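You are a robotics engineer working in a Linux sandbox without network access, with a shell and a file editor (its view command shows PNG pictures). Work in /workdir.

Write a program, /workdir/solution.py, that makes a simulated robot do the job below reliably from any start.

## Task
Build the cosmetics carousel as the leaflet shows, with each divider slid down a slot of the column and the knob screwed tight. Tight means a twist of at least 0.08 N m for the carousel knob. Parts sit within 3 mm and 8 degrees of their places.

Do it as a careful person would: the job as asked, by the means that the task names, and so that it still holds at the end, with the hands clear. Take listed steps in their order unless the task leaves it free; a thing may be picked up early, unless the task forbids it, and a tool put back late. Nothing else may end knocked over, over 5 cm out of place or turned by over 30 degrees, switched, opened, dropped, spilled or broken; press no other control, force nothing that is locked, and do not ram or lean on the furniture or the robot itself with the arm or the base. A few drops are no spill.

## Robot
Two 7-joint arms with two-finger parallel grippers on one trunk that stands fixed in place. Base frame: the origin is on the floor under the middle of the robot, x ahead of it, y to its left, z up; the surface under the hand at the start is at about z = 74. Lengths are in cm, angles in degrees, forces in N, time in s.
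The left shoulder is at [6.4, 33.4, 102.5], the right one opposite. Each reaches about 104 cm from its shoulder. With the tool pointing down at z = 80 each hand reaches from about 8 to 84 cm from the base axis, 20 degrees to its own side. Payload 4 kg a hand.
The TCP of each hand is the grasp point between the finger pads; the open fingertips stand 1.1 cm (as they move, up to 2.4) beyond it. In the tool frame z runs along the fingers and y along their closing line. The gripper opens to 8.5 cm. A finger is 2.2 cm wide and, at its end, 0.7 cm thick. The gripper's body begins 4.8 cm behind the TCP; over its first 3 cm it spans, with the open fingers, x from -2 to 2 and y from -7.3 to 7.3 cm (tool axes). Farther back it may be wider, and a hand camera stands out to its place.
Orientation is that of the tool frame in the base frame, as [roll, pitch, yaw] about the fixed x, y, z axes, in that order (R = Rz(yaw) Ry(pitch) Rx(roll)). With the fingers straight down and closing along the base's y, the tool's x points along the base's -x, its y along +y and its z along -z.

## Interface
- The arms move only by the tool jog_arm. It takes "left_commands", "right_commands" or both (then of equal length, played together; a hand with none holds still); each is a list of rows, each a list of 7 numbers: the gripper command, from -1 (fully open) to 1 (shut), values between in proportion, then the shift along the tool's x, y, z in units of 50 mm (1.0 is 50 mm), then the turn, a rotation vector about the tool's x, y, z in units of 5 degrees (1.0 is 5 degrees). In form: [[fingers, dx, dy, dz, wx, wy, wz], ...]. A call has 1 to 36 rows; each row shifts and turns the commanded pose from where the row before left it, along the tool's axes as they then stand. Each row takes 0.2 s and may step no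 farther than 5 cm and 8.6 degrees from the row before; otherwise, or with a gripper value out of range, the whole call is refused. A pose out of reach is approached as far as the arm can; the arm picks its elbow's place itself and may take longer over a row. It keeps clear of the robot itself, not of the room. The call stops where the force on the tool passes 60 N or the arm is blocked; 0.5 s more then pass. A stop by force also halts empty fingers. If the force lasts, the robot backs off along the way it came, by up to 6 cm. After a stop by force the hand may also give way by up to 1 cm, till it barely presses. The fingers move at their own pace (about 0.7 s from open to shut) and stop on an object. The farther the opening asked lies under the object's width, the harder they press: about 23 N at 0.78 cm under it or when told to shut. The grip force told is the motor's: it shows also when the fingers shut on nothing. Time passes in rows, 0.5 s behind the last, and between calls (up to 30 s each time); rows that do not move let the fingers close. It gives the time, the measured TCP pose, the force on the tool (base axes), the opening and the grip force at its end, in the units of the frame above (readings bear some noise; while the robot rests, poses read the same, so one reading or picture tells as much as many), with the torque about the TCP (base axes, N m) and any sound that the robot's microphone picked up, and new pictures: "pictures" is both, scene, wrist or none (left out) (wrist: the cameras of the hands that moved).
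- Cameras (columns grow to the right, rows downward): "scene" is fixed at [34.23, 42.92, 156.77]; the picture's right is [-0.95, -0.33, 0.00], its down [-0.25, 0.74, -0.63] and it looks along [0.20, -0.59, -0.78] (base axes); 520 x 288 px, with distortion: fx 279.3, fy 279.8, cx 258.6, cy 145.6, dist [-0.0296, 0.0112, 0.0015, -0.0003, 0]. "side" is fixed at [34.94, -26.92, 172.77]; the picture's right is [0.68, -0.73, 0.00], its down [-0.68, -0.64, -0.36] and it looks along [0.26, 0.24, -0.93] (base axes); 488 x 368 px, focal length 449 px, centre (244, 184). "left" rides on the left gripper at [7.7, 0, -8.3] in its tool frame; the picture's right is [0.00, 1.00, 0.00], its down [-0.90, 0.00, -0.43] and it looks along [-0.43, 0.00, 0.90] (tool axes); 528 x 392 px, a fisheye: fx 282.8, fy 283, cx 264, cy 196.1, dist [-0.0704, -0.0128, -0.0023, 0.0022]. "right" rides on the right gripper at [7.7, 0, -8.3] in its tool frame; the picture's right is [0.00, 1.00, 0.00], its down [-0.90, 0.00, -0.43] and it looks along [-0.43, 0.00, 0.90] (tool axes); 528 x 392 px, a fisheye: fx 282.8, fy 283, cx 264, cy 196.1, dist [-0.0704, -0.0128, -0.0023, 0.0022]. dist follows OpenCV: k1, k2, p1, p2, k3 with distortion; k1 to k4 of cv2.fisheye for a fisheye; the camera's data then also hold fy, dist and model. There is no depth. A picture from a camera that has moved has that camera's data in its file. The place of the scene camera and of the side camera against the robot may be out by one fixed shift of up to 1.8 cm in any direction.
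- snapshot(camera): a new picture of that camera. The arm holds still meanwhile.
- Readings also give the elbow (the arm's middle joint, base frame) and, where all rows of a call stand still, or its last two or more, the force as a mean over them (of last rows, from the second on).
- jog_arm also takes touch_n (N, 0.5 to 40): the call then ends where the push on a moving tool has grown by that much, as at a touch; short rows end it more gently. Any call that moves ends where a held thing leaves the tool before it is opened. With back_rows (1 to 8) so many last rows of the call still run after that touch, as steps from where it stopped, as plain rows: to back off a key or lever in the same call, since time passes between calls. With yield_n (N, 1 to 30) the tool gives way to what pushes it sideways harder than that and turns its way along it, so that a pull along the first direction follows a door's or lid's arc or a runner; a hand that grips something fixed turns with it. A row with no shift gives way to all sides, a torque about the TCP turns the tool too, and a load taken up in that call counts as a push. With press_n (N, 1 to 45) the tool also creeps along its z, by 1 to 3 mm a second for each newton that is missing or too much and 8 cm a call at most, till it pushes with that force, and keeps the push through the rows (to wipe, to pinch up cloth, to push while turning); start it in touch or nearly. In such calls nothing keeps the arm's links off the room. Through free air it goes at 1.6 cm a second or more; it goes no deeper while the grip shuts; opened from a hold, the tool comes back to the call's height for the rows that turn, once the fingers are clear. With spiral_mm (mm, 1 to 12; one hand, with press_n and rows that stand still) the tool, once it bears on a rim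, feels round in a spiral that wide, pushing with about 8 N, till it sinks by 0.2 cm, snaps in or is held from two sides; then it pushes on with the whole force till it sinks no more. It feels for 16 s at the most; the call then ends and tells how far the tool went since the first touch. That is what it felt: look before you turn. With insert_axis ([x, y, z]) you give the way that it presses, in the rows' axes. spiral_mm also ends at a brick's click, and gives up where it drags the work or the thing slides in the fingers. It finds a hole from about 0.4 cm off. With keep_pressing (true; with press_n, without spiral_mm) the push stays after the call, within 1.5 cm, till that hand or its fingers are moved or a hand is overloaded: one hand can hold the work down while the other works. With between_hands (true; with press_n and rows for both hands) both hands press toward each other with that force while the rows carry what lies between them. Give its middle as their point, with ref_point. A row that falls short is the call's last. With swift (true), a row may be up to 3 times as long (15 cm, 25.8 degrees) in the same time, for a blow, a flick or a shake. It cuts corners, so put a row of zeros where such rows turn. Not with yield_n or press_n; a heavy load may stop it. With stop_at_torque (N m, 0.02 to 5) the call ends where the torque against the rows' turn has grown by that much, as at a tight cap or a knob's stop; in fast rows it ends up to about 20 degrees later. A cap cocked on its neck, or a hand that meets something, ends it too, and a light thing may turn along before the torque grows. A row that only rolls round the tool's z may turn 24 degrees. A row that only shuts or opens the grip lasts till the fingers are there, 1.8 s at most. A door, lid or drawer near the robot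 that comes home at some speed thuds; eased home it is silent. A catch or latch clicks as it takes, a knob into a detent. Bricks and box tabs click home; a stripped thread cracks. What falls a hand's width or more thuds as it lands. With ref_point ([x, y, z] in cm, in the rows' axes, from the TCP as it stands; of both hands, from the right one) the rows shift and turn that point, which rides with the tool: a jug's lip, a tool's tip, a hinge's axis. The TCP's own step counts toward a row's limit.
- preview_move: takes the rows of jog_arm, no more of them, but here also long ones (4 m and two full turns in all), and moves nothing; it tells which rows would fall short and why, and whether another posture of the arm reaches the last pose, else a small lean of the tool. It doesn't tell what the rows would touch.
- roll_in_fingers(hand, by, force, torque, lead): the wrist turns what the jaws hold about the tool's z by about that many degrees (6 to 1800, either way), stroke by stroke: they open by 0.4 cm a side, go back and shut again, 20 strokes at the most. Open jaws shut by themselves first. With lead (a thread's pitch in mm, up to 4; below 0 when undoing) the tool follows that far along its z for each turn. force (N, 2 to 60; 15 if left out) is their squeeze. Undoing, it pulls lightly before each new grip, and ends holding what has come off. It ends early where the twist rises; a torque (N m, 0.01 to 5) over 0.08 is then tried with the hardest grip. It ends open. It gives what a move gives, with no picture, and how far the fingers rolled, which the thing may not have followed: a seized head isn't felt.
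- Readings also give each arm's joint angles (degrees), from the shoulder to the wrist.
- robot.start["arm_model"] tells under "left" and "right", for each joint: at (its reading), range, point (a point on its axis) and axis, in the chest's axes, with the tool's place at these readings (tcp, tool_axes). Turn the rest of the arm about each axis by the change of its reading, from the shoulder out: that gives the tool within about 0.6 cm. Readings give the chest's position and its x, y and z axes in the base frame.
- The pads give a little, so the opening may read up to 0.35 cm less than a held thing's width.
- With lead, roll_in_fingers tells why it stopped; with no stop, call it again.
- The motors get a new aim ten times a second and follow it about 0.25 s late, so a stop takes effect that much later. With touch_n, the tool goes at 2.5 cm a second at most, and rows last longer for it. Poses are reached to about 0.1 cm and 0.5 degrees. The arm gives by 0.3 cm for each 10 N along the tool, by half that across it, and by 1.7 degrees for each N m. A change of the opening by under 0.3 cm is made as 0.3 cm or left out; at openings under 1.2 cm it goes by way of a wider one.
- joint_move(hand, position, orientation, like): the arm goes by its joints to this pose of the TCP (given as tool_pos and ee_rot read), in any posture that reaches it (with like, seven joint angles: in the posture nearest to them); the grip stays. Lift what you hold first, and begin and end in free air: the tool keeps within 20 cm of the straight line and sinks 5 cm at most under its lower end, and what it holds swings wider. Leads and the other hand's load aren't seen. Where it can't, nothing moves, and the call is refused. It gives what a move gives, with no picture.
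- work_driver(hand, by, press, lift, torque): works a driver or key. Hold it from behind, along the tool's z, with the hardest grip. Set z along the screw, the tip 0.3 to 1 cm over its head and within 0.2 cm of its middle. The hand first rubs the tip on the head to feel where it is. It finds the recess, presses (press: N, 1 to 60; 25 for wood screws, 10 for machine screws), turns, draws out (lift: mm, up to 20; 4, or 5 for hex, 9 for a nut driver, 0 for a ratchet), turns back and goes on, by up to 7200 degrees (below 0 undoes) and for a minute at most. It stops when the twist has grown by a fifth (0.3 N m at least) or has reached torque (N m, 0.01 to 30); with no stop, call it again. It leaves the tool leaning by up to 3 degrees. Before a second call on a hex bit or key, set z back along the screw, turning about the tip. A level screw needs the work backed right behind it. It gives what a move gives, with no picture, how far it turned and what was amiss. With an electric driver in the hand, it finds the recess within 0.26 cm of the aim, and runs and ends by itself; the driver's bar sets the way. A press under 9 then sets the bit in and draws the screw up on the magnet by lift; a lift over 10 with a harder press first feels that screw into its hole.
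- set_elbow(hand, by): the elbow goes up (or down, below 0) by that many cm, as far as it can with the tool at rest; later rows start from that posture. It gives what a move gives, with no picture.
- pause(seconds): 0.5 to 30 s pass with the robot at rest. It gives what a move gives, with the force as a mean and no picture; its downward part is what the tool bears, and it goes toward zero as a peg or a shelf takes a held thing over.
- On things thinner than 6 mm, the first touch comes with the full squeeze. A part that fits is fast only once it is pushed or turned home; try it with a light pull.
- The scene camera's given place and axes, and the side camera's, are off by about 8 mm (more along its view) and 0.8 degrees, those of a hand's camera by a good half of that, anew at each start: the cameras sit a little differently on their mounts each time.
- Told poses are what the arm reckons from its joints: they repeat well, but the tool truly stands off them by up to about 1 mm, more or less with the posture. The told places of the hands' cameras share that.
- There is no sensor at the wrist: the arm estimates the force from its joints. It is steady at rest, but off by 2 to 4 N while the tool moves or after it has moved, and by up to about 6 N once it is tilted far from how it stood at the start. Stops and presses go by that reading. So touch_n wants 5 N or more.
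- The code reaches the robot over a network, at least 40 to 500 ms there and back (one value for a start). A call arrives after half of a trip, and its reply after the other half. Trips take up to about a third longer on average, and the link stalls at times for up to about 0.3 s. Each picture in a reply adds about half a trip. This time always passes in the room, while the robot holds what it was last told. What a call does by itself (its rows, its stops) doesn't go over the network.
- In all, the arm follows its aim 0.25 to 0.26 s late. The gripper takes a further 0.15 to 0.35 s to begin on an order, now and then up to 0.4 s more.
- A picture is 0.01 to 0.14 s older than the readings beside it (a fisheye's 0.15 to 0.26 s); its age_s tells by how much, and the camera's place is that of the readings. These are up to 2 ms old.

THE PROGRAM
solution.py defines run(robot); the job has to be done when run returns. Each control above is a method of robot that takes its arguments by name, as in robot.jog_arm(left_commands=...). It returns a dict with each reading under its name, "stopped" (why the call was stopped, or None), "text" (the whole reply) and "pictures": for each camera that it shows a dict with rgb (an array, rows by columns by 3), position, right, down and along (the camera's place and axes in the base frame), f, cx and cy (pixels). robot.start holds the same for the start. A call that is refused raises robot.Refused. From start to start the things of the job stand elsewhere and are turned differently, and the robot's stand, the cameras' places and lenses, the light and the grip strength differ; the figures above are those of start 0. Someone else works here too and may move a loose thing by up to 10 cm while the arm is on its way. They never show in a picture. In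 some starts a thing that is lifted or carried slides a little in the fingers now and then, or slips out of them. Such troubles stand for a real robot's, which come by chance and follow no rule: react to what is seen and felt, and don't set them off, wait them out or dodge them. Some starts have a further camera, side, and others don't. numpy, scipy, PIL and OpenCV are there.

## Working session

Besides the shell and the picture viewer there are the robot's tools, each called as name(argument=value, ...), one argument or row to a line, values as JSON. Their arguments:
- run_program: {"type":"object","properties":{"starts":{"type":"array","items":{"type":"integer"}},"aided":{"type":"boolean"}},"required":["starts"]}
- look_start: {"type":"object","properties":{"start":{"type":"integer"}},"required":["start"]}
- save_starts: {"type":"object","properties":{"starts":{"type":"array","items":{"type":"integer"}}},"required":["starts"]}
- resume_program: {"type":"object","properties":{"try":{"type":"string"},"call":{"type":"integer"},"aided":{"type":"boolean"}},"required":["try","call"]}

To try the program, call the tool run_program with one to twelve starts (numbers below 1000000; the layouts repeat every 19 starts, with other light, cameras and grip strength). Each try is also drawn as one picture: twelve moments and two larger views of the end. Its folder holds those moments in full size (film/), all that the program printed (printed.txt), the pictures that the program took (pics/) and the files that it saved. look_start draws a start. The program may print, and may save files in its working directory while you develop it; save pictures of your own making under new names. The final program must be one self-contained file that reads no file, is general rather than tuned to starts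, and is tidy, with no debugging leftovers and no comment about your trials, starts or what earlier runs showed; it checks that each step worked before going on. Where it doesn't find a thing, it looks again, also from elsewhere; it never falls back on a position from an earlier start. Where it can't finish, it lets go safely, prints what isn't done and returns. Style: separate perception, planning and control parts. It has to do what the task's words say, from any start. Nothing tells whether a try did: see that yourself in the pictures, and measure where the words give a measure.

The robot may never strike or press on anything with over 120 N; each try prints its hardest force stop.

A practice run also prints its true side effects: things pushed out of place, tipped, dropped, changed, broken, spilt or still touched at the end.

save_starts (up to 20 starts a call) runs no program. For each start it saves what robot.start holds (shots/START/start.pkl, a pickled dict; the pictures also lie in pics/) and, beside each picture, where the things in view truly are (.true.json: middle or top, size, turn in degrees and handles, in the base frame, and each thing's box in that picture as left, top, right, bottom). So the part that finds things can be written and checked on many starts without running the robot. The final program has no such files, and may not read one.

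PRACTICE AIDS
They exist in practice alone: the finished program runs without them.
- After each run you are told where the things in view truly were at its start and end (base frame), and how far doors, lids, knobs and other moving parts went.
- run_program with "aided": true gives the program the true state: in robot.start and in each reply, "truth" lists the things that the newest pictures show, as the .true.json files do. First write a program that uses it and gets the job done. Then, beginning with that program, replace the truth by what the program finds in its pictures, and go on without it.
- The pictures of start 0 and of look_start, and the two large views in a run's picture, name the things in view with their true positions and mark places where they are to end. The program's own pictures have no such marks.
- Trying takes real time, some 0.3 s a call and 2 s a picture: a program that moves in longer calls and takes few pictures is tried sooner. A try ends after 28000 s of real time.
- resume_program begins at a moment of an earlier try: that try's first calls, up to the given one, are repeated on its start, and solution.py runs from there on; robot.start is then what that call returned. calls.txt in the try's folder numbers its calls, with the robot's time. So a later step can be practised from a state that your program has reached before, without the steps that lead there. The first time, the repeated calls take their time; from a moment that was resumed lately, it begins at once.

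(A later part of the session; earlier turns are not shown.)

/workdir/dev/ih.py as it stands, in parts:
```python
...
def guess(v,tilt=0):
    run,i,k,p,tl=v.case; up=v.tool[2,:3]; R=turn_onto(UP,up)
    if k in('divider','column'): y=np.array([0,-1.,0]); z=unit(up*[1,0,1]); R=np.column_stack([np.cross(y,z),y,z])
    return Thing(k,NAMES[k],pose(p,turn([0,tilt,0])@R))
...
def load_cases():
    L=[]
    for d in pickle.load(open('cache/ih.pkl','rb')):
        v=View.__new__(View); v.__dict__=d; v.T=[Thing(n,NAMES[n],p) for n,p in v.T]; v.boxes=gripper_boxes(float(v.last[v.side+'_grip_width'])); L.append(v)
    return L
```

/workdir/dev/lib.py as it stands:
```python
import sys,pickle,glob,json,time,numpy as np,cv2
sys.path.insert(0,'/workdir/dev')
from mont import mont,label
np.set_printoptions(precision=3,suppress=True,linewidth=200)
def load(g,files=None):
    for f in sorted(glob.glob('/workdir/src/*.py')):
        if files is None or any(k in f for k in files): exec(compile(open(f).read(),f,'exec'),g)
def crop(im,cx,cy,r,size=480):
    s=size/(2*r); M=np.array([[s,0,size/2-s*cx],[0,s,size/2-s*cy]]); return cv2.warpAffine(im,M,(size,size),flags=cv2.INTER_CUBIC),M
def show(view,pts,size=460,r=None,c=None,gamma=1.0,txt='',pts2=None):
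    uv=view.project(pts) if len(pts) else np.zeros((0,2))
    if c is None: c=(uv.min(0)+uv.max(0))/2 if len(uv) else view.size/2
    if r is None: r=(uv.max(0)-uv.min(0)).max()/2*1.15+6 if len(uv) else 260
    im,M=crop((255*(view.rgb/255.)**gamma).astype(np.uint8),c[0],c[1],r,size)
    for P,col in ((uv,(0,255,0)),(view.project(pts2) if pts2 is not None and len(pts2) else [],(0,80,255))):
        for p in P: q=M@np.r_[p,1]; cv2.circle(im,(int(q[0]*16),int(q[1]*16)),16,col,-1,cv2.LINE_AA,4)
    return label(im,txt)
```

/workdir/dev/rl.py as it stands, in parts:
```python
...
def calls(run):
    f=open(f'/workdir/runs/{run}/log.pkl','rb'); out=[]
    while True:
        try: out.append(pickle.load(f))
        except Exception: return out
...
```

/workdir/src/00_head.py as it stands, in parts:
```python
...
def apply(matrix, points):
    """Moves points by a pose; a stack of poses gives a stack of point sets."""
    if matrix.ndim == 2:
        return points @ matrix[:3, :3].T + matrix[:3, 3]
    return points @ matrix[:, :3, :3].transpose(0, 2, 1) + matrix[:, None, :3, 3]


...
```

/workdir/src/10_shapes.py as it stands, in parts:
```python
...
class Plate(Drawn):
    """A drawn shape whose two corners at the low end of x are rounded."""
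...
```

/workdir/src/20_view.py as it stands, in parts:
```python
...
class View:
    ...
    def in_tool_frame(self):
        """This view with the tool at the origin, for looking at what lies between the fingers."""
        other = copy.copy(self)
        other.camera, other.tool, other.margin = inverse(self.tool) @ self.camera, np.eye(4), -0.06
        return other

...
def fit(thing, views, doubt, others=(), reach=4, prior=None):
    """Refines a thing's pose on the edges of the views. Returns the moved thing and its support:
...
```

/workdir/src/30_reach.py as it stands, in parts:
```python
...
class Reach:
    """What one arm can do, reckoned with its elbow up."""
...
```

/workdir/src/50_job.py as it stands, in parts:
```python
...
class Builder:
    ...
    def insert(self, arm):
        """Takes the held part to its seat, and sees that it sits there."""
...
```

```bash
cd /workdir; cat dev/rec.py dev/mk.sh dev/w.sh dev/ed.py dev/ih.py dev/t14.py dev/p3.sh dev/rl.py; ls runs; nproc
```

```text
# ---- development recorder
import pickle as _pk, time as _tm, traceback as _tb, os as _os
np.set_printoptions(precision=2,suppress=True,linewidth=250)
_O=open(_os.environ.get('OUT','out.txt'),'w'); _S={'t':0,'n':0,'p':0,'truth':[],'t0':_tm.time()}
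def _P(*a): print('%6.1f c%d'%(_S['t'],_S['n']),*a,file=_O,flush=True)
def _fp(T): return '%s %s'%(T[:3,3].round(2),facing_angles(T[:3,:3]).round(1))
def _ft(t): return 'None' if t is None else '%s %s tilt%.1f az%.0f yaw%.1f'%(t.name,t.position.round(2),angle_between(t.axis,UP),bearing_of(t.axis),bearing_of(t.pose[:3,0]))
def _tr(name,near=None):
    k=name.split()[0]; c=[t for t in _S['truth'] if k in t['name'] and 'centre' in t]
    if near is not None: c=sorted(c,key=lambda t:np.linalg.norm(np.array(t['centre'])-near))[:1]
    return ' '.join('TRUE %s y%s t%s'%(t['centre'],t['yaw'],t['tilt']) for t in c)
class _Rob:
    def __init__(s,robot):
        s.r=robot; s.start=robot.start; s.Refused=robot.Refused; s.f=open(_os.environ.get('LOG','log.pkl'),'wb'); _pk.dump(('start',{},dict(robot.start)),s.f)
    def __getattr__(s,name):
        def f(**k):
            try: r=getattr(s.r,name)(**k)
            except s.Refused as e: _P('REFUSED',name,e); _pk.dump((name,k,str(e)),s.f); raise
            _S['n']+=1; _S['t']=r.get('t',_S['t'])
            if name=='snapshot': _S['p']+=1; _S['truth']=r.get('truth',[])
            _pk.dump((name,k,dict(r)),s.f); s.f.flush()
            if name not in('snapshot','preview_move'):
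                h=k.get('hand') or ('left' if 'left_commands' in k else 'right'); o={a:b for a,b in k.items() if 'commands' not in a and a!='hand'}
                _P('  .',name[:4],h[0],len(k.get(h+'_commands',[])),o or '',r[h+'_tool_pos'],'F',r[h+'_force'],'w',r[h+'_grip_width'],'j',np.round(r[h+'_joint angles']).astype(int),(r['stopped'] or '')[:90], ('TEXT '+r['text'][:300].replace('\n',' ')) if 'spiral_mm' in k or name!='jog_arm' else '')
            return r
        return f
def _wrap(obj,name,fmt,pre=None):
    g=obj is None; f=globals()[name] if g else getattr(obj,name)
    def w(*a,**k):
        if pre: _P(pre(*a,**k))
        r=f(*a,**k)
        if fmt: _P(fmt(r,*a,**k))
        return r
    if g: globals()[name]=w
    else: setattr(obj,name,w)
_wrap(None,'identify',lambda r,name,*a:' id %.2f %s %s'%(r[1],_ft(r[0]),_tr(name,r[0].position if r[0] else None)) if _S['p']>6 else ' s %s %.2f'%(name,r[1]))
_wrap(None,'find_in_hand',lambda r,h,v:' hand %.2f %s d%s rot%s world %s %s'%(r[1],r[0].position.round(2),(r[0].position-h.position).round(2),turn_vector(r[0].pose[:3,:3]@h.pose[:3,:3].T).round(1),apply(v[-1].tool,r[0].position).round(2),_tr(h.name,apply(v[-1].tool,r[0].position))))
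_wrap(Scene,'find_rod_tip',lambda r,s,v:' rod %.2f %s stack %s %s'%(r[1],r[0].round(2),s.things['foot'].position.round(2),_tr('foot')))
_wrap(Planner,'next_move',lambda r,s,n,*a:'plan %s %s'%(n,r and '%s %s final=%s'%(r.arm.side,_fp(r.tool),r.goal.final)))
_wrap(Builder,'aim',lambda r,s,a:'aim end %s rise %.2f'%(_fp(r[1]),r[2]))
_wrap(Builder,'regain',None,lambda s,t:'TROUBLE %s'%t)
_wrap(Builder,'hunt',None,lambda s,n:'HUNT %s'%n)
_wrap(Arm,'lower',lambda r,a,g,*x:' lower left %.2f err %s'%(r,(a.pose[:3,3]-g[:3,3]).round(2)))
_wrap(Arm,'look',lambda r,a:' look #%d %s'%(_S['p'],_fp(r.tool)))
class _Stop(Exception): pass
STOP_AFTER=globals().get('STOP_AFTER')
_inst=Builder.install
def _install(s,name):
    _P('=====',name,'real',round(_tm.time()-_S['t0'])); _inst(s,name)
    if name==STOP_AFTER: raise _Stop
Builder.install=_install
_run=run
def run(robot):
    try: _run(_Rob(robot))
    except _Stop: pass
    except Exception: _P('CRASH',_tb.format_exc()); print('CRASH')
    _P('END real',round(_tm.time()-_S['t0']))
# usage: mk.sh [python settings]  -> solution.py with recorder
cd /workdir; (cat src/*.py; echo; echo "$1"; cat dev/rec.py; [ -n "$2" ] && cat $2) > solution.py; python3 -c "import ast;ast.parse(open('solution.py').read())" && python3 -m pyflakes solution.py 2>/dev/null | head
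# w.sh run from-pattern lines [filter] : condensed log from a pattern on
grep -v '^ *[0-9.]* c[0-9]*  s ' runs/$1/out.txt | sed -n "/$2/,\$p" | grep -vE "${4:-NOTHING}" | head -${3:-60} | sed -E 's/^ *[0-9.]+ //; s/ +/ /g; s/\[ /[/g; s/ \]/]/g; s/, /,/g; s/the force on the tool changed by as much as was asked.*/TOUCH/; s/\{.touch_n.: 7.0\}/T/; s/\. jog_ //' | cut -c1-${5:-190}
def ed(f,*pairs):
    import glob
    p=glob.glob(f'/workdir/src/{f}*.py')[0] if f[0].isdigit() else '/workdir/'+f; s=open(p).read()
    for a,b in zip(pairs[::2],pairs[1::2]):
        if isinstance(a,tuple):
            i=s.index(a[0]); j=s.index(a[1],i) if a[1] else len(s); s=s[:i]+b+s[j:]
        else:
            assert s.count(a)==1,(f,s.count(a),a); s=s.replace(a,b)
    open(p,'w').write(s)
# in-hand test set: views with the true pose of the held thing in the tool frame
from rl import *
def inhand_cases(run):
    V=run_views(run); out=[]
    for i,v in V.items():
        if v.last[v.side+'_grip_force']<5: continue
        w=v.last[v.side+'_grip_width']
        def ok(t):
            n=t['name']
            return t.get('size') and any(k in n and lo<w<hi for k,lo,hi in(('bearing',4.6,5.5),('dish',.1,.7),('column',3.2,3.9),('divider',.2,.6),('washer',2.3,3),('knob',2.3,3),('foot',.6,1)))
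        c=[t for t in v.raw if ok(t)]
        def miss(t):
            p=apply(inverse(v.tool),np.array(t['centre'],float)); want=8.3 if 'large' in t['name'] else 5.05 if 'small' in t['name'] else 0
            return abs(abs(p[1])-want)*3+abs(p[0])+abs(p[2]-(6.6 if 'foot' in t['name'] else 3))
        if not c: continue
        t=min(c,key=miss)
        if miss(t)>5: continue
        k=[k for k in NAMES if k in t['name']][0]; v.case=(run,i,k,apply(inverse(v.tool),np.array(t['centre'],float)),t['tilt']); v.raw=None; v.reply=None; v.pic=None; v.cam=None; out.append(v)
    return out
def guess(v,tilt=0):
    run,i,k,p,tl=v.case; up=v.tool[2,:3]; R=turn_onto(UP,up)
    if k in('divider','column'): y=np.array([0,-1.,0]); z=unit(up*[1,0,1]); R=np.column_stack([np.cross(y,z),y,z])
    return Thing(k,NAMES[k],pose(p,turn([0,tilt,0])@R))
if __name__=='__main__':
    L=[v for r in sys.argv[1:] for v in inhand_cases(r)]
    pickle.dump([dict(v.__dict__,cache={},T=[(t.name,t.pose) for t in v.T]) for v in L],open('cache/ih.pkl','wb')); print(collections.Counter(v.case[2] for v in L))
def load_cases():
    L=[]
    for d in pickle.load(open('cache/ih.pkl','rb')):
        v=View.__new__(View); v.__dict__=d; v.T=[Thing(n,NAMES[n],p) for n,p in v.T]; v.boxes=gripper_boxes(float(v.last[v.side+'_grip_width'])); L.append(v)
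    return L
from ih import *
L=load_cases(); part=int(sys.argv[1]); kinds=sys.argv[2].split(','); rng=np.random.default_rng(0)
TIP={'divider':(3.25,0,-4.45),'column':(0,0,-4.5),'knob':(0,0,-1.5)}
pairs=[(a,b) for a,b in zip(L,L[1:]) if a.case[0]==b.case[0] and b.case[1]==a.case[1]+1 and a.case[2] in kinds and np.linalg.norm(a.case[3]-b.case[3])<.2 and abs(a.tool[2,3]-b.tool[2,3])<.5]
for a,b in pairs[part::2][:12]:
    k=a.case[2]; tip=np.array(TIP.get(k,(0,0,0)),float); t0=time.time(); tl=a.case[4] if k in TIP else 0; us=[x.in_tool_frame() for x in(a,b)]; D=[.3,.04,.3,.7,3,.7]
    ref,s=max((fit(fit(guess(a,sg*tl),us,D)[0],us,D) for sg in(1,-1)),key=lambda e:e[1]); g=guess(a,tl if angle_between(guess(a,tl).axis,ref.axis)<angle_between(guess(a,-tl).axis,ref.axis) else -tl)
    o=f"{a.case[0][-2:]} {a.case[1]} {k[:3]} t{tl} s{s:.2f} d{(ref.position-(a.case[3]+b.case[3])/2).round(2)} tip{(apply(ref.pose,tip)-apply(g.pose,tip)).round(2)} a{angle_between(ref.axis,g.axis):.1f} |"
    for sl,an in(((0,0,0),0),((.2,0,-.5),3),((-.5,0,-2.5),-9),((.6,0,-1),16)):
        h,s2=find_in_hand(g.moved(shifted(pose(PADS,turn(an*Y))@pose(-PADS)@g.pose,np.array(sl))),[a,b]); e=np.linalg.norm(apply(h.pose,tip)-apply(ref.pose,tip)); o+=f" {e:.2f}"+(f"({s2:.2f})" if e>.12 else '')
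    print(o.replace('  ',' '),'%.1fs'%((time.time()-t0)/4),flush=True)
f=$1; shift; (python3 $f 0 "$@" > /tmp/a1 2>&1 & python3 $f 1 "$@" > /tmp/a2 2>&1; wait); cat /tmp/a1 /tmp/a2
# read recorder logs
from sv import *
def calls(run):
    f=open(f'/workdir/runs/{run}/log.pkl','rb'); out=[]
    while True:
        try: out.append(pickle.load(f))
        except Exception: return out
def run_views(run):
    C=calls(run); st=C[0][2]; cams={}; V={}; last=st; n=0
    snaps=[]
    for nm,k,r in C[1:]:
        if nm=='snapshot': snaps.append((k['camera'],r,last))
        elif not isinstance(r,str) and 't' in r: last=r
    last=st
    for h in('left','right'):
        P=[(st['pictures'][h],rd_pose(st,h))]+[(r['pictures'][h],rd_pose(l,h)) for c,r,l in snaps[:6] if c==h]
        c=cams[h]=Camera(*P[0]); c.find_mount(P); c.find_grey(P[:2]); c.pics=P
    for nm,k,r in C[1:]:
        if isinstance(r,str): continue
        if nm=='snapshot':
            n+=1; h=k['camera']; v=V[n]=cams[h].view(r['pictures'][h],rd_pose(last,h),float(np.clip(last[h+'_grip_width'],0,8.5))); v.raw=r.get('truth',[]); v.T=truth_things(v.raw); v.side=h; v.last=last; v.pic=r['pictures'][h]; v.cam=cams[h]; v.reply=r
        elif 't' in r: last=r
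    return V
def true(v,name): return [t for t in v.T if t.name==name.split()[0]]
002_start1
003_start0
003_start10
003_start13
003_start14
004_start13
004_start15
004_start3
004_start4
004_start7
005_start13
005_start15
005_start3
005_start7
006_start19
006_start20
006_start21
006_start22
006_start23
006_start24
006_start25
006_start26
006_start27
006_start28
006_start29
006_start30
007_start28
007_start31
007_start32
007_start33
007_start34
007_start35
007_start36
007_start37
008_start19
008_start21
008_start22
008_start25
009_start21
010_start19
010_start20
010_start21
010_start22
010_start24
010_start25
010_start28
010_start29
2
```

```bash
cd /workdir; cat dev/sv.py | head -40; cat > dev/t15.py <<'E'
from ih import *
import sv
L=[v for v in load_cases() if v.case[2]=='divider' and v.case[4]<1.5]; part=int(sys.argv[1]); print(len(L))
L=L[::max(1,len(L)//24)]
def mk(h=8.9,xf=3.4,xt=3.1,w=.45,t=.2,xb=3.4,c=.52): return Plate([(-xb,-t),(xt,-t),(xt,-w),(xf,-w),(xf,w),(xt,w),(xt,t),(-xb,t)],h,c,'pink',.4)
V=[{},dict(h=8.8),dict(xf=3.36,xt=3.03),dict(h=8.8,xf=3.36,xt=3.03),dict(h=8.8,c=.6),dict(xt=3.03),dict(h=8.8,xt=3.03),dict(h=8.8,xt=3.05,c=.6),dict(h=8.85,xt=3.05,c=.6,xb=3.37),dict(h=8.8,xt=3.05,c=.6,t=.17),dict(h=8.8,xt=3.05,c=.6,w=.42),dict(h=8.8,xt=3.05,c=.6,t=.23)]
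for o in V[part::2]:
    S=mk(**o); D=[];Q=[]
    for v in L:
        g=guess(v); g.shape=S; u=[v.in_tool_frame()]; d=[.3,.04,.3,.7,3,.7]
        r,s=fit(fit(g,u,d)[0],u,d); tip=np.array([3.25,0,-4.45]); D.append(np.r_[apply(r.pose,tip)-apply(g.pose,tip),r.position-g.position]); Q.append(s)
    D=np.array(D); print(o,'s%.3f'%np.mean(Q),'med',np.median(D,0).round(2),'mad',np.median(abs(D-np.median(D,0)),0).round(2),flush=True)
E
cd dev; sed -i 's#cache/ih.pkl#/workdir/cache/ih.pkl#g' ih.py; cd ..; time sh dev/p3.sh dev/t15.py
```

```text
# recorded surveys
from lib import *
import os
load(globals(),['00_','10_','12_','20_','22_','24_','26_','28_','30_','32_','34_'])
sys.path.insert(0,'/workdir'); from tools_truth import truth
def rd_pose(r,h): return pose(r[h+'_tool_pos'],Rotation.from_euler('xyz',r[h+'_ee_rot'],degrees=True).as_matrix())
NAMES={'foot':FOOT,'bearing':BEARING,'large':LARGE_DISH,'column':COLUMN,'divider':DIVIDER,'small':SMALL_DISH,'washer':WASHER,'knob':KNOB,'board':BOARD,'leaflet':LEAFLET}
def truth_things(tr):
    out={}
    for t in tr:
        for k,sh in NAMES.items():
            if k in t['name']:
                c=np.array(t['centre'],float); R=spin(t['yaw']+{'divider':180,'board':90,'leaflet':90}.get(k,0))
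                if k=='leaflet': R=R@turn([90,0,0])
                elif not t.get('tilt'): c[2]=t['foot_top_z'][0]+sh.half[2]
                if k=='board': c[2]=74.45
                th=Thing(k,sh,pose(c,R)); th.tilt=t.get('tilt',0); out[k,tuple(c.round(0))]=th
    return list(out.values())
def survey_log(n):
    f=sorted(glob.glob(f'/workdir/runs/00[67]_start{n}/log.pkl'))[-1]; L=pickle.load(open(f,'rb')); st=L[0]; cams={}; views=[]
    for h in('left','right'):
        P=[st['pictures'][h]]+[r['pictures'][h] for r in L[1:] if r['cam']==h]
        c=cams[h]=Camera(P[0],rd_pose(st,h)); P=[(p,told_pose(p)@inverse(c.told_mount)) for p in P]; c.pics=P; c.find_mount(P[:2]); c.find_grey(P[:2]); views+=[c.view(*p) for p in P]
    return st,cams,views,truth_things(sum([r['truth'] for r in L],[]))
48
{} s0.569 med [-0.01 -0.01  0.06 -0.04 -0.01  0.08] mad [0.13 0.02 0.08 0.07 0.02 0.07]
{'xf': 3.36, 'xt': 3.03} s0.568 med [ 0.01 -0.01  0.04 -0.01 -0.01  0.07] mad [0.1  0.02 0.07 0.06 0.02 0.09]
{'h': 8.8, 'c': 0.6} s0.565 med [ 0.   -0.   -0.04 -0.01 -0.   -0.01] mad [0.1  0.02 0.05 0.05 0.02 0.06]
{'h': 8.8, 'xt': 3.03} s0.555 med [-0.02 -0.    0.01 -0.05 -0.01  0.06] mad [0.09 0.01 0.06 0.05 0.02 0.05]
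{'h': 8.85, 'xt': 3.05, 'c': 0.6, 'xb': 3.37} s0.565 med [-0.02 -0.01  0.02 -0.04 -0.01  0.04] mad [0.1  0.02 0.06 0.06 0.02 0.04]
{'h': 8.8, 'xt': 3.05, 'c': 0.6, 'w': 0.42} s0.519 med [ 0.08  0.01 -0.1   0.05 -0.   -0.09] mad [0.17 0.03 0.15 0.11 0.03 0.1 ]
48
{'h': 8.8} s0.566 med [ 0.   -0.01 -0.01 -0.02 -0.    0.02] mad [0.1  0.02 0.07 0.06 0.02 0.07]
{'h': 8.8, 'xf': 3.36, 'xt': 3.03} s0.571 med [ 0.03 -0.   -0.03 -0.   -0.01  0.01] mad [0.08 0.02 0.06 0.05 0.02 0.06]
{'xt': 3.03} s0.551 med [-0.04 -0.    0.08 -0.06 -0.01  0.11] mad [0.11 0.02 0.07 0.07 0.02 0.06]
{'h': 8.8, 'xt': 3.05, 'c': 0.6} s0.565 med [-0.01 -0.01 -0.01 -0.04 -0.01  0.01] mad [0.09 0.02 0.06 0.05 0.02 0.03]
{'h': 8.8, 'xt': 3.05, 'c': 0.6, 't': 0.17} s0.541 med [-0.   -0.01 -0.03 -0.03 -0.    0.01] mad [0.09 0.02 0.07 0.05 0.03 0.07]
{'h': 8.8, 'xt': 3.05, 'c': 0.6, 't': 0.23} s0.515 med [-0.03  0.    0.02 -0.05 -0.    0.04] mad [0.07 0.02 0.07 0.05 0.03 0.07]
real	0m2.410s
user	0m4.120s
sys	0m0.266s
```

```bash
cd /workdir; cat > /tmp/j.py <<'E'
import sys; sys.path.insert(0,'/workdir/dev')
from rl import *
np.set_printoptions(precision=0,suppress=True,linewidth=200)
for run in sorted(glob.glob('runs/010*')):
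    C=calls(run[5:]); o=run[5:]
    for h in('left','right'):
        J=np.array([r[h+'_joint angles'] for n,k,r in C if not isinstance(r,str) and h+'_joint angles' in r]); o+=f' {h[0]} {J.min(0)} {J.max(0)}'
    print(' '.join(o.split()))
R=Reach('left',C[0][2]); print(R.upper,R.fore,R.shoulder)
E
python3 /tmp/j.py; sh dev/w.sh 010_start20 '===== washer' 60 'look #| s ' 330
```

```text
010_start19 l [ -48. -0. -38. 46. -14. 27. -150.] [ 95. 67. 22. 123. 54. 96. 140.] r [ 38. -43. 52. 61. -46. 49. -56.] [175. 53. 142. 124. 55. 96. 142.]
010_start20 l [-25. 0. -50. 35. -35. 44. -64.] [ 41. 67. 17. 117. 39. 94. 143.] r [ -44. -17. -62. 45. -37. 31. -175.] [ 71. 64. 80. 117. 35. 90. 144.]
010_start21 l [-31. 1. -72. 44. -28. 40. -77.] [ 37. 65. -1. 117. 38. 86. 132.] r [-45. 1. -64. 70. 0. 40. -64.] [ 38. 48. -9. 117. 32. 81. 139.]
010_start22 l [-42. 0. -50. 37. -43. 39. -70.] [ 49. 61. 4. 117. 41. 96. 143.] r [-56. 1. -72. 73. 1. 44. -71.] [ 28. 43. -22. 117. 38. 86. 138.]
010_start24 l [-19. -0. -30. 44. -17. 34. -44.] [ 54. 63. 15. 118. 42. 93. 146.] r [-56. 1. -84. 82. 1. 36. -95.] [ 47. 51. -20. 118. 44. 86. 139.]
010_start25 l [-44. 1. -62. 48. -13. 45. -62.] [ 28. 71. -3. 117. 59. 84. 133.] r [-58. 1. -74. 35. 1. 45. -81.] [ 39. 59. -18. 117. 40. 85. 144.]
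010_start28 l [ -3. -0. -10. 47. -32. 39. -40.] [ 61. 66. 29. 118. 33. 93. 136.] r [-53. 1. -90. 52. 0. 41. -87.] [ 44. 53. -8. 118. 36. 92. 144.]
010_start29 l [-22. 0. -36. 51. -92. 32. -70.] [ 56. 66. 16. 126. 45. 92. 142.] r [ 36. -35. 40. 61. -43. 48. 9.] [121. 52. 108. 119. 35. 93. 141.]
42.074810754179275 31.442908580473272 [  6.  34. 102.]
c200 ===== washer real 840
c200 plan washer right [71.52 -22.55 77.78] [16.3 -0. 0.] final=True
c201 r 9 [70.13,-17.73,88.8] F [0.9,0.2,0.8] w 4.88 j [13 56 -2 45 2 79 2] 
c203 r 5 [71.54,-22.52,82.76] F [0.2,0.0,0.2] w 4.88 j [8 60 -3 48 2 72 6] 
c204 id 0.51 washer [71.45 -22.52 75.83] tilt0.7 az32 yaw-0.0 TRUE [71.5,-22.5,75.9] y90.0 t0
c204 plan washer right [71.45 -22.52 77.82] [16.8 -0. 0.] final=True
c205 r 5 [71.48,-22.52,79.84] F [-0.7,-2.0,1.9] w 4.88 j [8 62 -3 49 3 69 7] 
c206 r 8 T [71.42,-22.55,77.8] F [1.0,-0.6,2.5] w 4.88 j [8 63 -3 51 2 66 7] 
c206 lower left -0.02 err [-0.03 -0.03 -0.02]
c207 r 1 [71.42,-22.53,77.84] F [1.0,-0.6,1.6] w 2.75 j [8 63 -3 51 2 66 7] 
c208 r 6 [71.42,-22.55,81.26] F [0.0,-0.5,-0.2] w 2.75 j [8 61 -3 49 2 70 6] 
c209 r 17 [38.01,-4.77,91.44] F [1.4,0.3,0.3] w 2.75 j [32 25 -13 102 7 54 -2] 
c211 r 7 [42.64,-1.52,91.52] F [0.7,-1.7,0.6] w 2.75 j [32 31 -12 90 7 59 -2] 
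c212 hand 0.58 [-0.03 -0.01 2.02] d[-0.03 -0.01 0.03] rot[-0.3 -0.5 -0.] world [42.61 -1.53 89.5] TRUE [42.7,-1.4,89.6] y118.0 t0
c212 id 0.49 small dish [44.06 -0.14 86.7] tilt0.3 az-34 yaw-60.0 TRUE [44.1,-0.1,86.6] y134.0 t0
c212 rod 0.61 [43.97 -0.1 87.83] stack [44.06 -0.14 81.] TRUE [44.0,0.0,81.0] y72.0 t0
c212 aim end [43.99 -0.1 88.7] [45. 0.5 0.3] rise 1.35
c213 r 4 [43.99,-0.07,90.48] F [0.5,-1.0,1.8] w 2.75 j [33 34 -12 87 8 59 -2] 
c214 r 10 T [43.96,-0.1,88.95] F [-0.5,0.1,2.0] w 2.75 j [33 35 -12 89 8 56 -2] 
c214 lower left 0.10 err [-0.03 0. 0.1]
c215 hand 0.30 [0.02 -0.01 1.96] d[0.05 -0. -0.07] rot[0.1 -1.1 0.] world [43.97 -0.05 87.] TRUE [44.0,0.0,87.0] y118.0 t0
c216 r 3 T [43.96,-0.05,88.68] F [-0.3,0.4,2.1] w 2.75 j [33 35 -12 89 8 56 -2] 
c216 lower left -0.02 err [-0.03 0.05 -0.02]
c217 r 1 [44.0,-0.16,88.7] F [-0.5,0.5,1.2] w 4.97 j [33 35 -12 89 8 56 -2] 
c218 r 6 [43.95,-0.02,93.61] F [-0.1,-0.5,-2.1] w 4.97 j [33 32 -13 84 8 64 -2] 
c220 r 5 [40.43,3.49,99.73] F [0.2,-1.4,-0.2] w 4.97 j [38 29 -14 78 7 73 -7] 
c221 id 0.74 washer [44. -0.1 86.5] tilt0.1 az172 yaw-134.9 TRUE [44.0,0.0,86.5] y118.0 t0
c221 ===== knob real 909
c221 plan knob right [48.08 -37.01 77.2] [-4.5 -0. 0.] final=True
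c222 r 12 [48.51,-32.03,88.14] F [1.0,-0.6,1.1] w 4.97 j [3 27 3 105 -2 48 -4] 
c224 r 5 [48.05,-37.03,82.23] F [-0.5,0.3,0.6] w 4.97 j [-4 33 3 109 -2 38 3] 
c225 id 0.37 knob [48.02 -36.92 75.51] tilt1.0 az62 yaw0.7 TRUE [48.0,-36.9,75.5] y111.0 t0
c225 id 0.37 knob [48.02 -36.92 75.51] tilt1.0 az62 yaw0.7 TRUE [48.0,-36.9,75.5] y111.0 t0
c225 id 0.37 knob [48.01 -36.9 75.48] tilt0.5 az-19 yaw0.7 TRUE [48.0,-36.9,75.5] y111.0 t0
c225 plan knob right [48.01 -36.9 77.36] [-4.3 -0. 0.] final=True
c226 r 5 [48.01,-36.87,79.27] F [-0.4,-0.3,1.7] w 4.97 j [-4 36 2 110 -2 34 4] 
c227 r 7 T [48.03,-36.87,77.41] F [-0.4,-0.3,1.5] w 4.97 j [-4 38 2 111 -3 31 4] 
c227 lower left 0.05 err [0.02 0.03 0.05]
c228 r 1 [48.03,-36.88,77.42] F [-0.1,-0.5,1.4] w 2.75 j [-4 38 2 111 -3 31 4] 
c229 r 6 [48.03,-36.95,80.88] F [0.2,-0.3,-2.7] w 2.75 j [-4 34 3 110 -2 36 3] 
c230 r 11 [37.94,-6.15,92.73] F [-0.1,-1.8,-0.4] w 2.75 j [30 23 -14 102 6 56 -1] 
c232 r 5 [42.57,-1.67,92.72] F [-0.6,-1.2,-0.4] w 2.75 j [32 30 -13 90 7 60 -2] 
c233 hand 0.56 [-0.05 -0.01 1.91] d[-0.05 -0.01 0.03] rot[0.2 0.2 -0.] world [42.54 -1.68 90.81] TRUE [42.6,-1.6,90.8] y160.0 t1
c233 id 0.47 small dish [44.04 -0.14 86.7] tilt0.6 az-132 yaw-60.0 TRUE [44.1,-0.1,86.6] y134.0 t0
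c233 rod 0.81 [44.1 -0.02 88.19] stack [44.04 -0.14 81.] TRUE [44.0,0.0,81.0] y72.0 t0
c233 aim end [44.14 0.01 90.55] [45. -0.2 -0.2] rise 1.05
c234 r 4 [44.14,0.07,92.09] F [0.6,-2.7,-0.3] w 2.75 j [34 34 -12 85 8 63 -2] 
c235 r 9 T [44.07,-0.02,90.97] F [1.5,-0.6,1.0] w 2.75 j [34 34 -12 86 8 61 -2] stopped in row 9 (right hand): TOUCH
c236 r 5 T [44.07,-0.02,90.97] F [1.1,-0.8,1.5] w 2.75 j [34 34 -12 86 8 61 -2] stopped in row 5 (right hand): TOUCH
c236 lower left 0.27 err [-0.07 -0.03 0.27]
c237 hand 0.50 [0.02 -0. 1.86] d[0.07 0. -0.05] rot[-0. 1. 0.] world [44.08 -0.02 89.11] TRUE [44.1,0.0,89.0] y161.0 t0
c238 . roll r 0 {'by': 900,'force': 15,'torque': 0.15,'lead': 1.25} [44.06,-0.06,90.82] F [-0.7,0.3,0.6] w 4.12 j [64 38 39 87 -26 66 -154] TEXT t: 465.3 left_tool_pos: [31.96,48.03,101.95] left_ee_rot: [179.9,0.0,0.2] left_force: [1.5,-0.4,-0.8] left_mean force: [1.76,-0.23,-1.03] left_torque: [0.11,0.21,-0.35] left_grip_width:
c239 . roll r 0 {'by': 900,'force': 15,'torque': 0.15,'lead': 1.25} [44.05,-0.03,90.64] F [1.7,-1.4,0.1] w 4.12 j [71 42 55 88 -37 70 -175] TEXT t: 526.3 left_tool_pos: [31.96,48.03,101.95] left_ee_rot: [179.9,0.0,0.2] left_force: [1.3,0.7,-0.7] left_mean force: [1.48,0.67,-0.5] left_torque: [-0.04,-0.01,-0.39] left_grip_width: 
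c240 . roll r 0 {'by': 900,'force': 15,'torque': 0.15,'lead': 1.25} [44.11,-0.12,90.66] F [1.5,0.1,0.9] w 4.16 j [58 35 28 88 -19 62 -106] the twist at the wrist rose to the torque asked for TEXT t: 579.7 left_tool_pos: [31.96,48.03,101.95] left_ee_rot: [179.9,0.0,0.2] left_force: [1.8,-0.4,-1.6] left_mean force: [1.84,-0.41,-1.
c241 r 1 [44.11,-0.12,90.67] F [1.6,0.2,1.0] w 5.04 j [58 35 28 88 -19 62 -106] 
c242 r 6 [44.09,-0.12,95.63] F [-0.2,-0.3,-1.5] w 5.04 j [58 32 29 83 -17 69 -108] 
c244 r 5 [39.2,-0.85,101.65] F [0.9,-0.7,-0.4] w 5.04 j [64 23 30 85 -13 75 -114] 
c245 id 0.49 knob [44.09 -0.03 88.28] tilt1.3 az107 yaw-135.0 TRUE [44.1,0.0,88.3] y163.0 t0
c245 id 0.49 knob [44.1 -0.03 88.27] tilt1.5 az115 yaw-0.0 TRUE [44.1,0.0,88.3] y163.0 t0
c246 l 1 [31.96,48.03,101.95] F [2.5,-0.4,-1.7] w 8.51 j [-14 1 17 111 0 68 31] 
```

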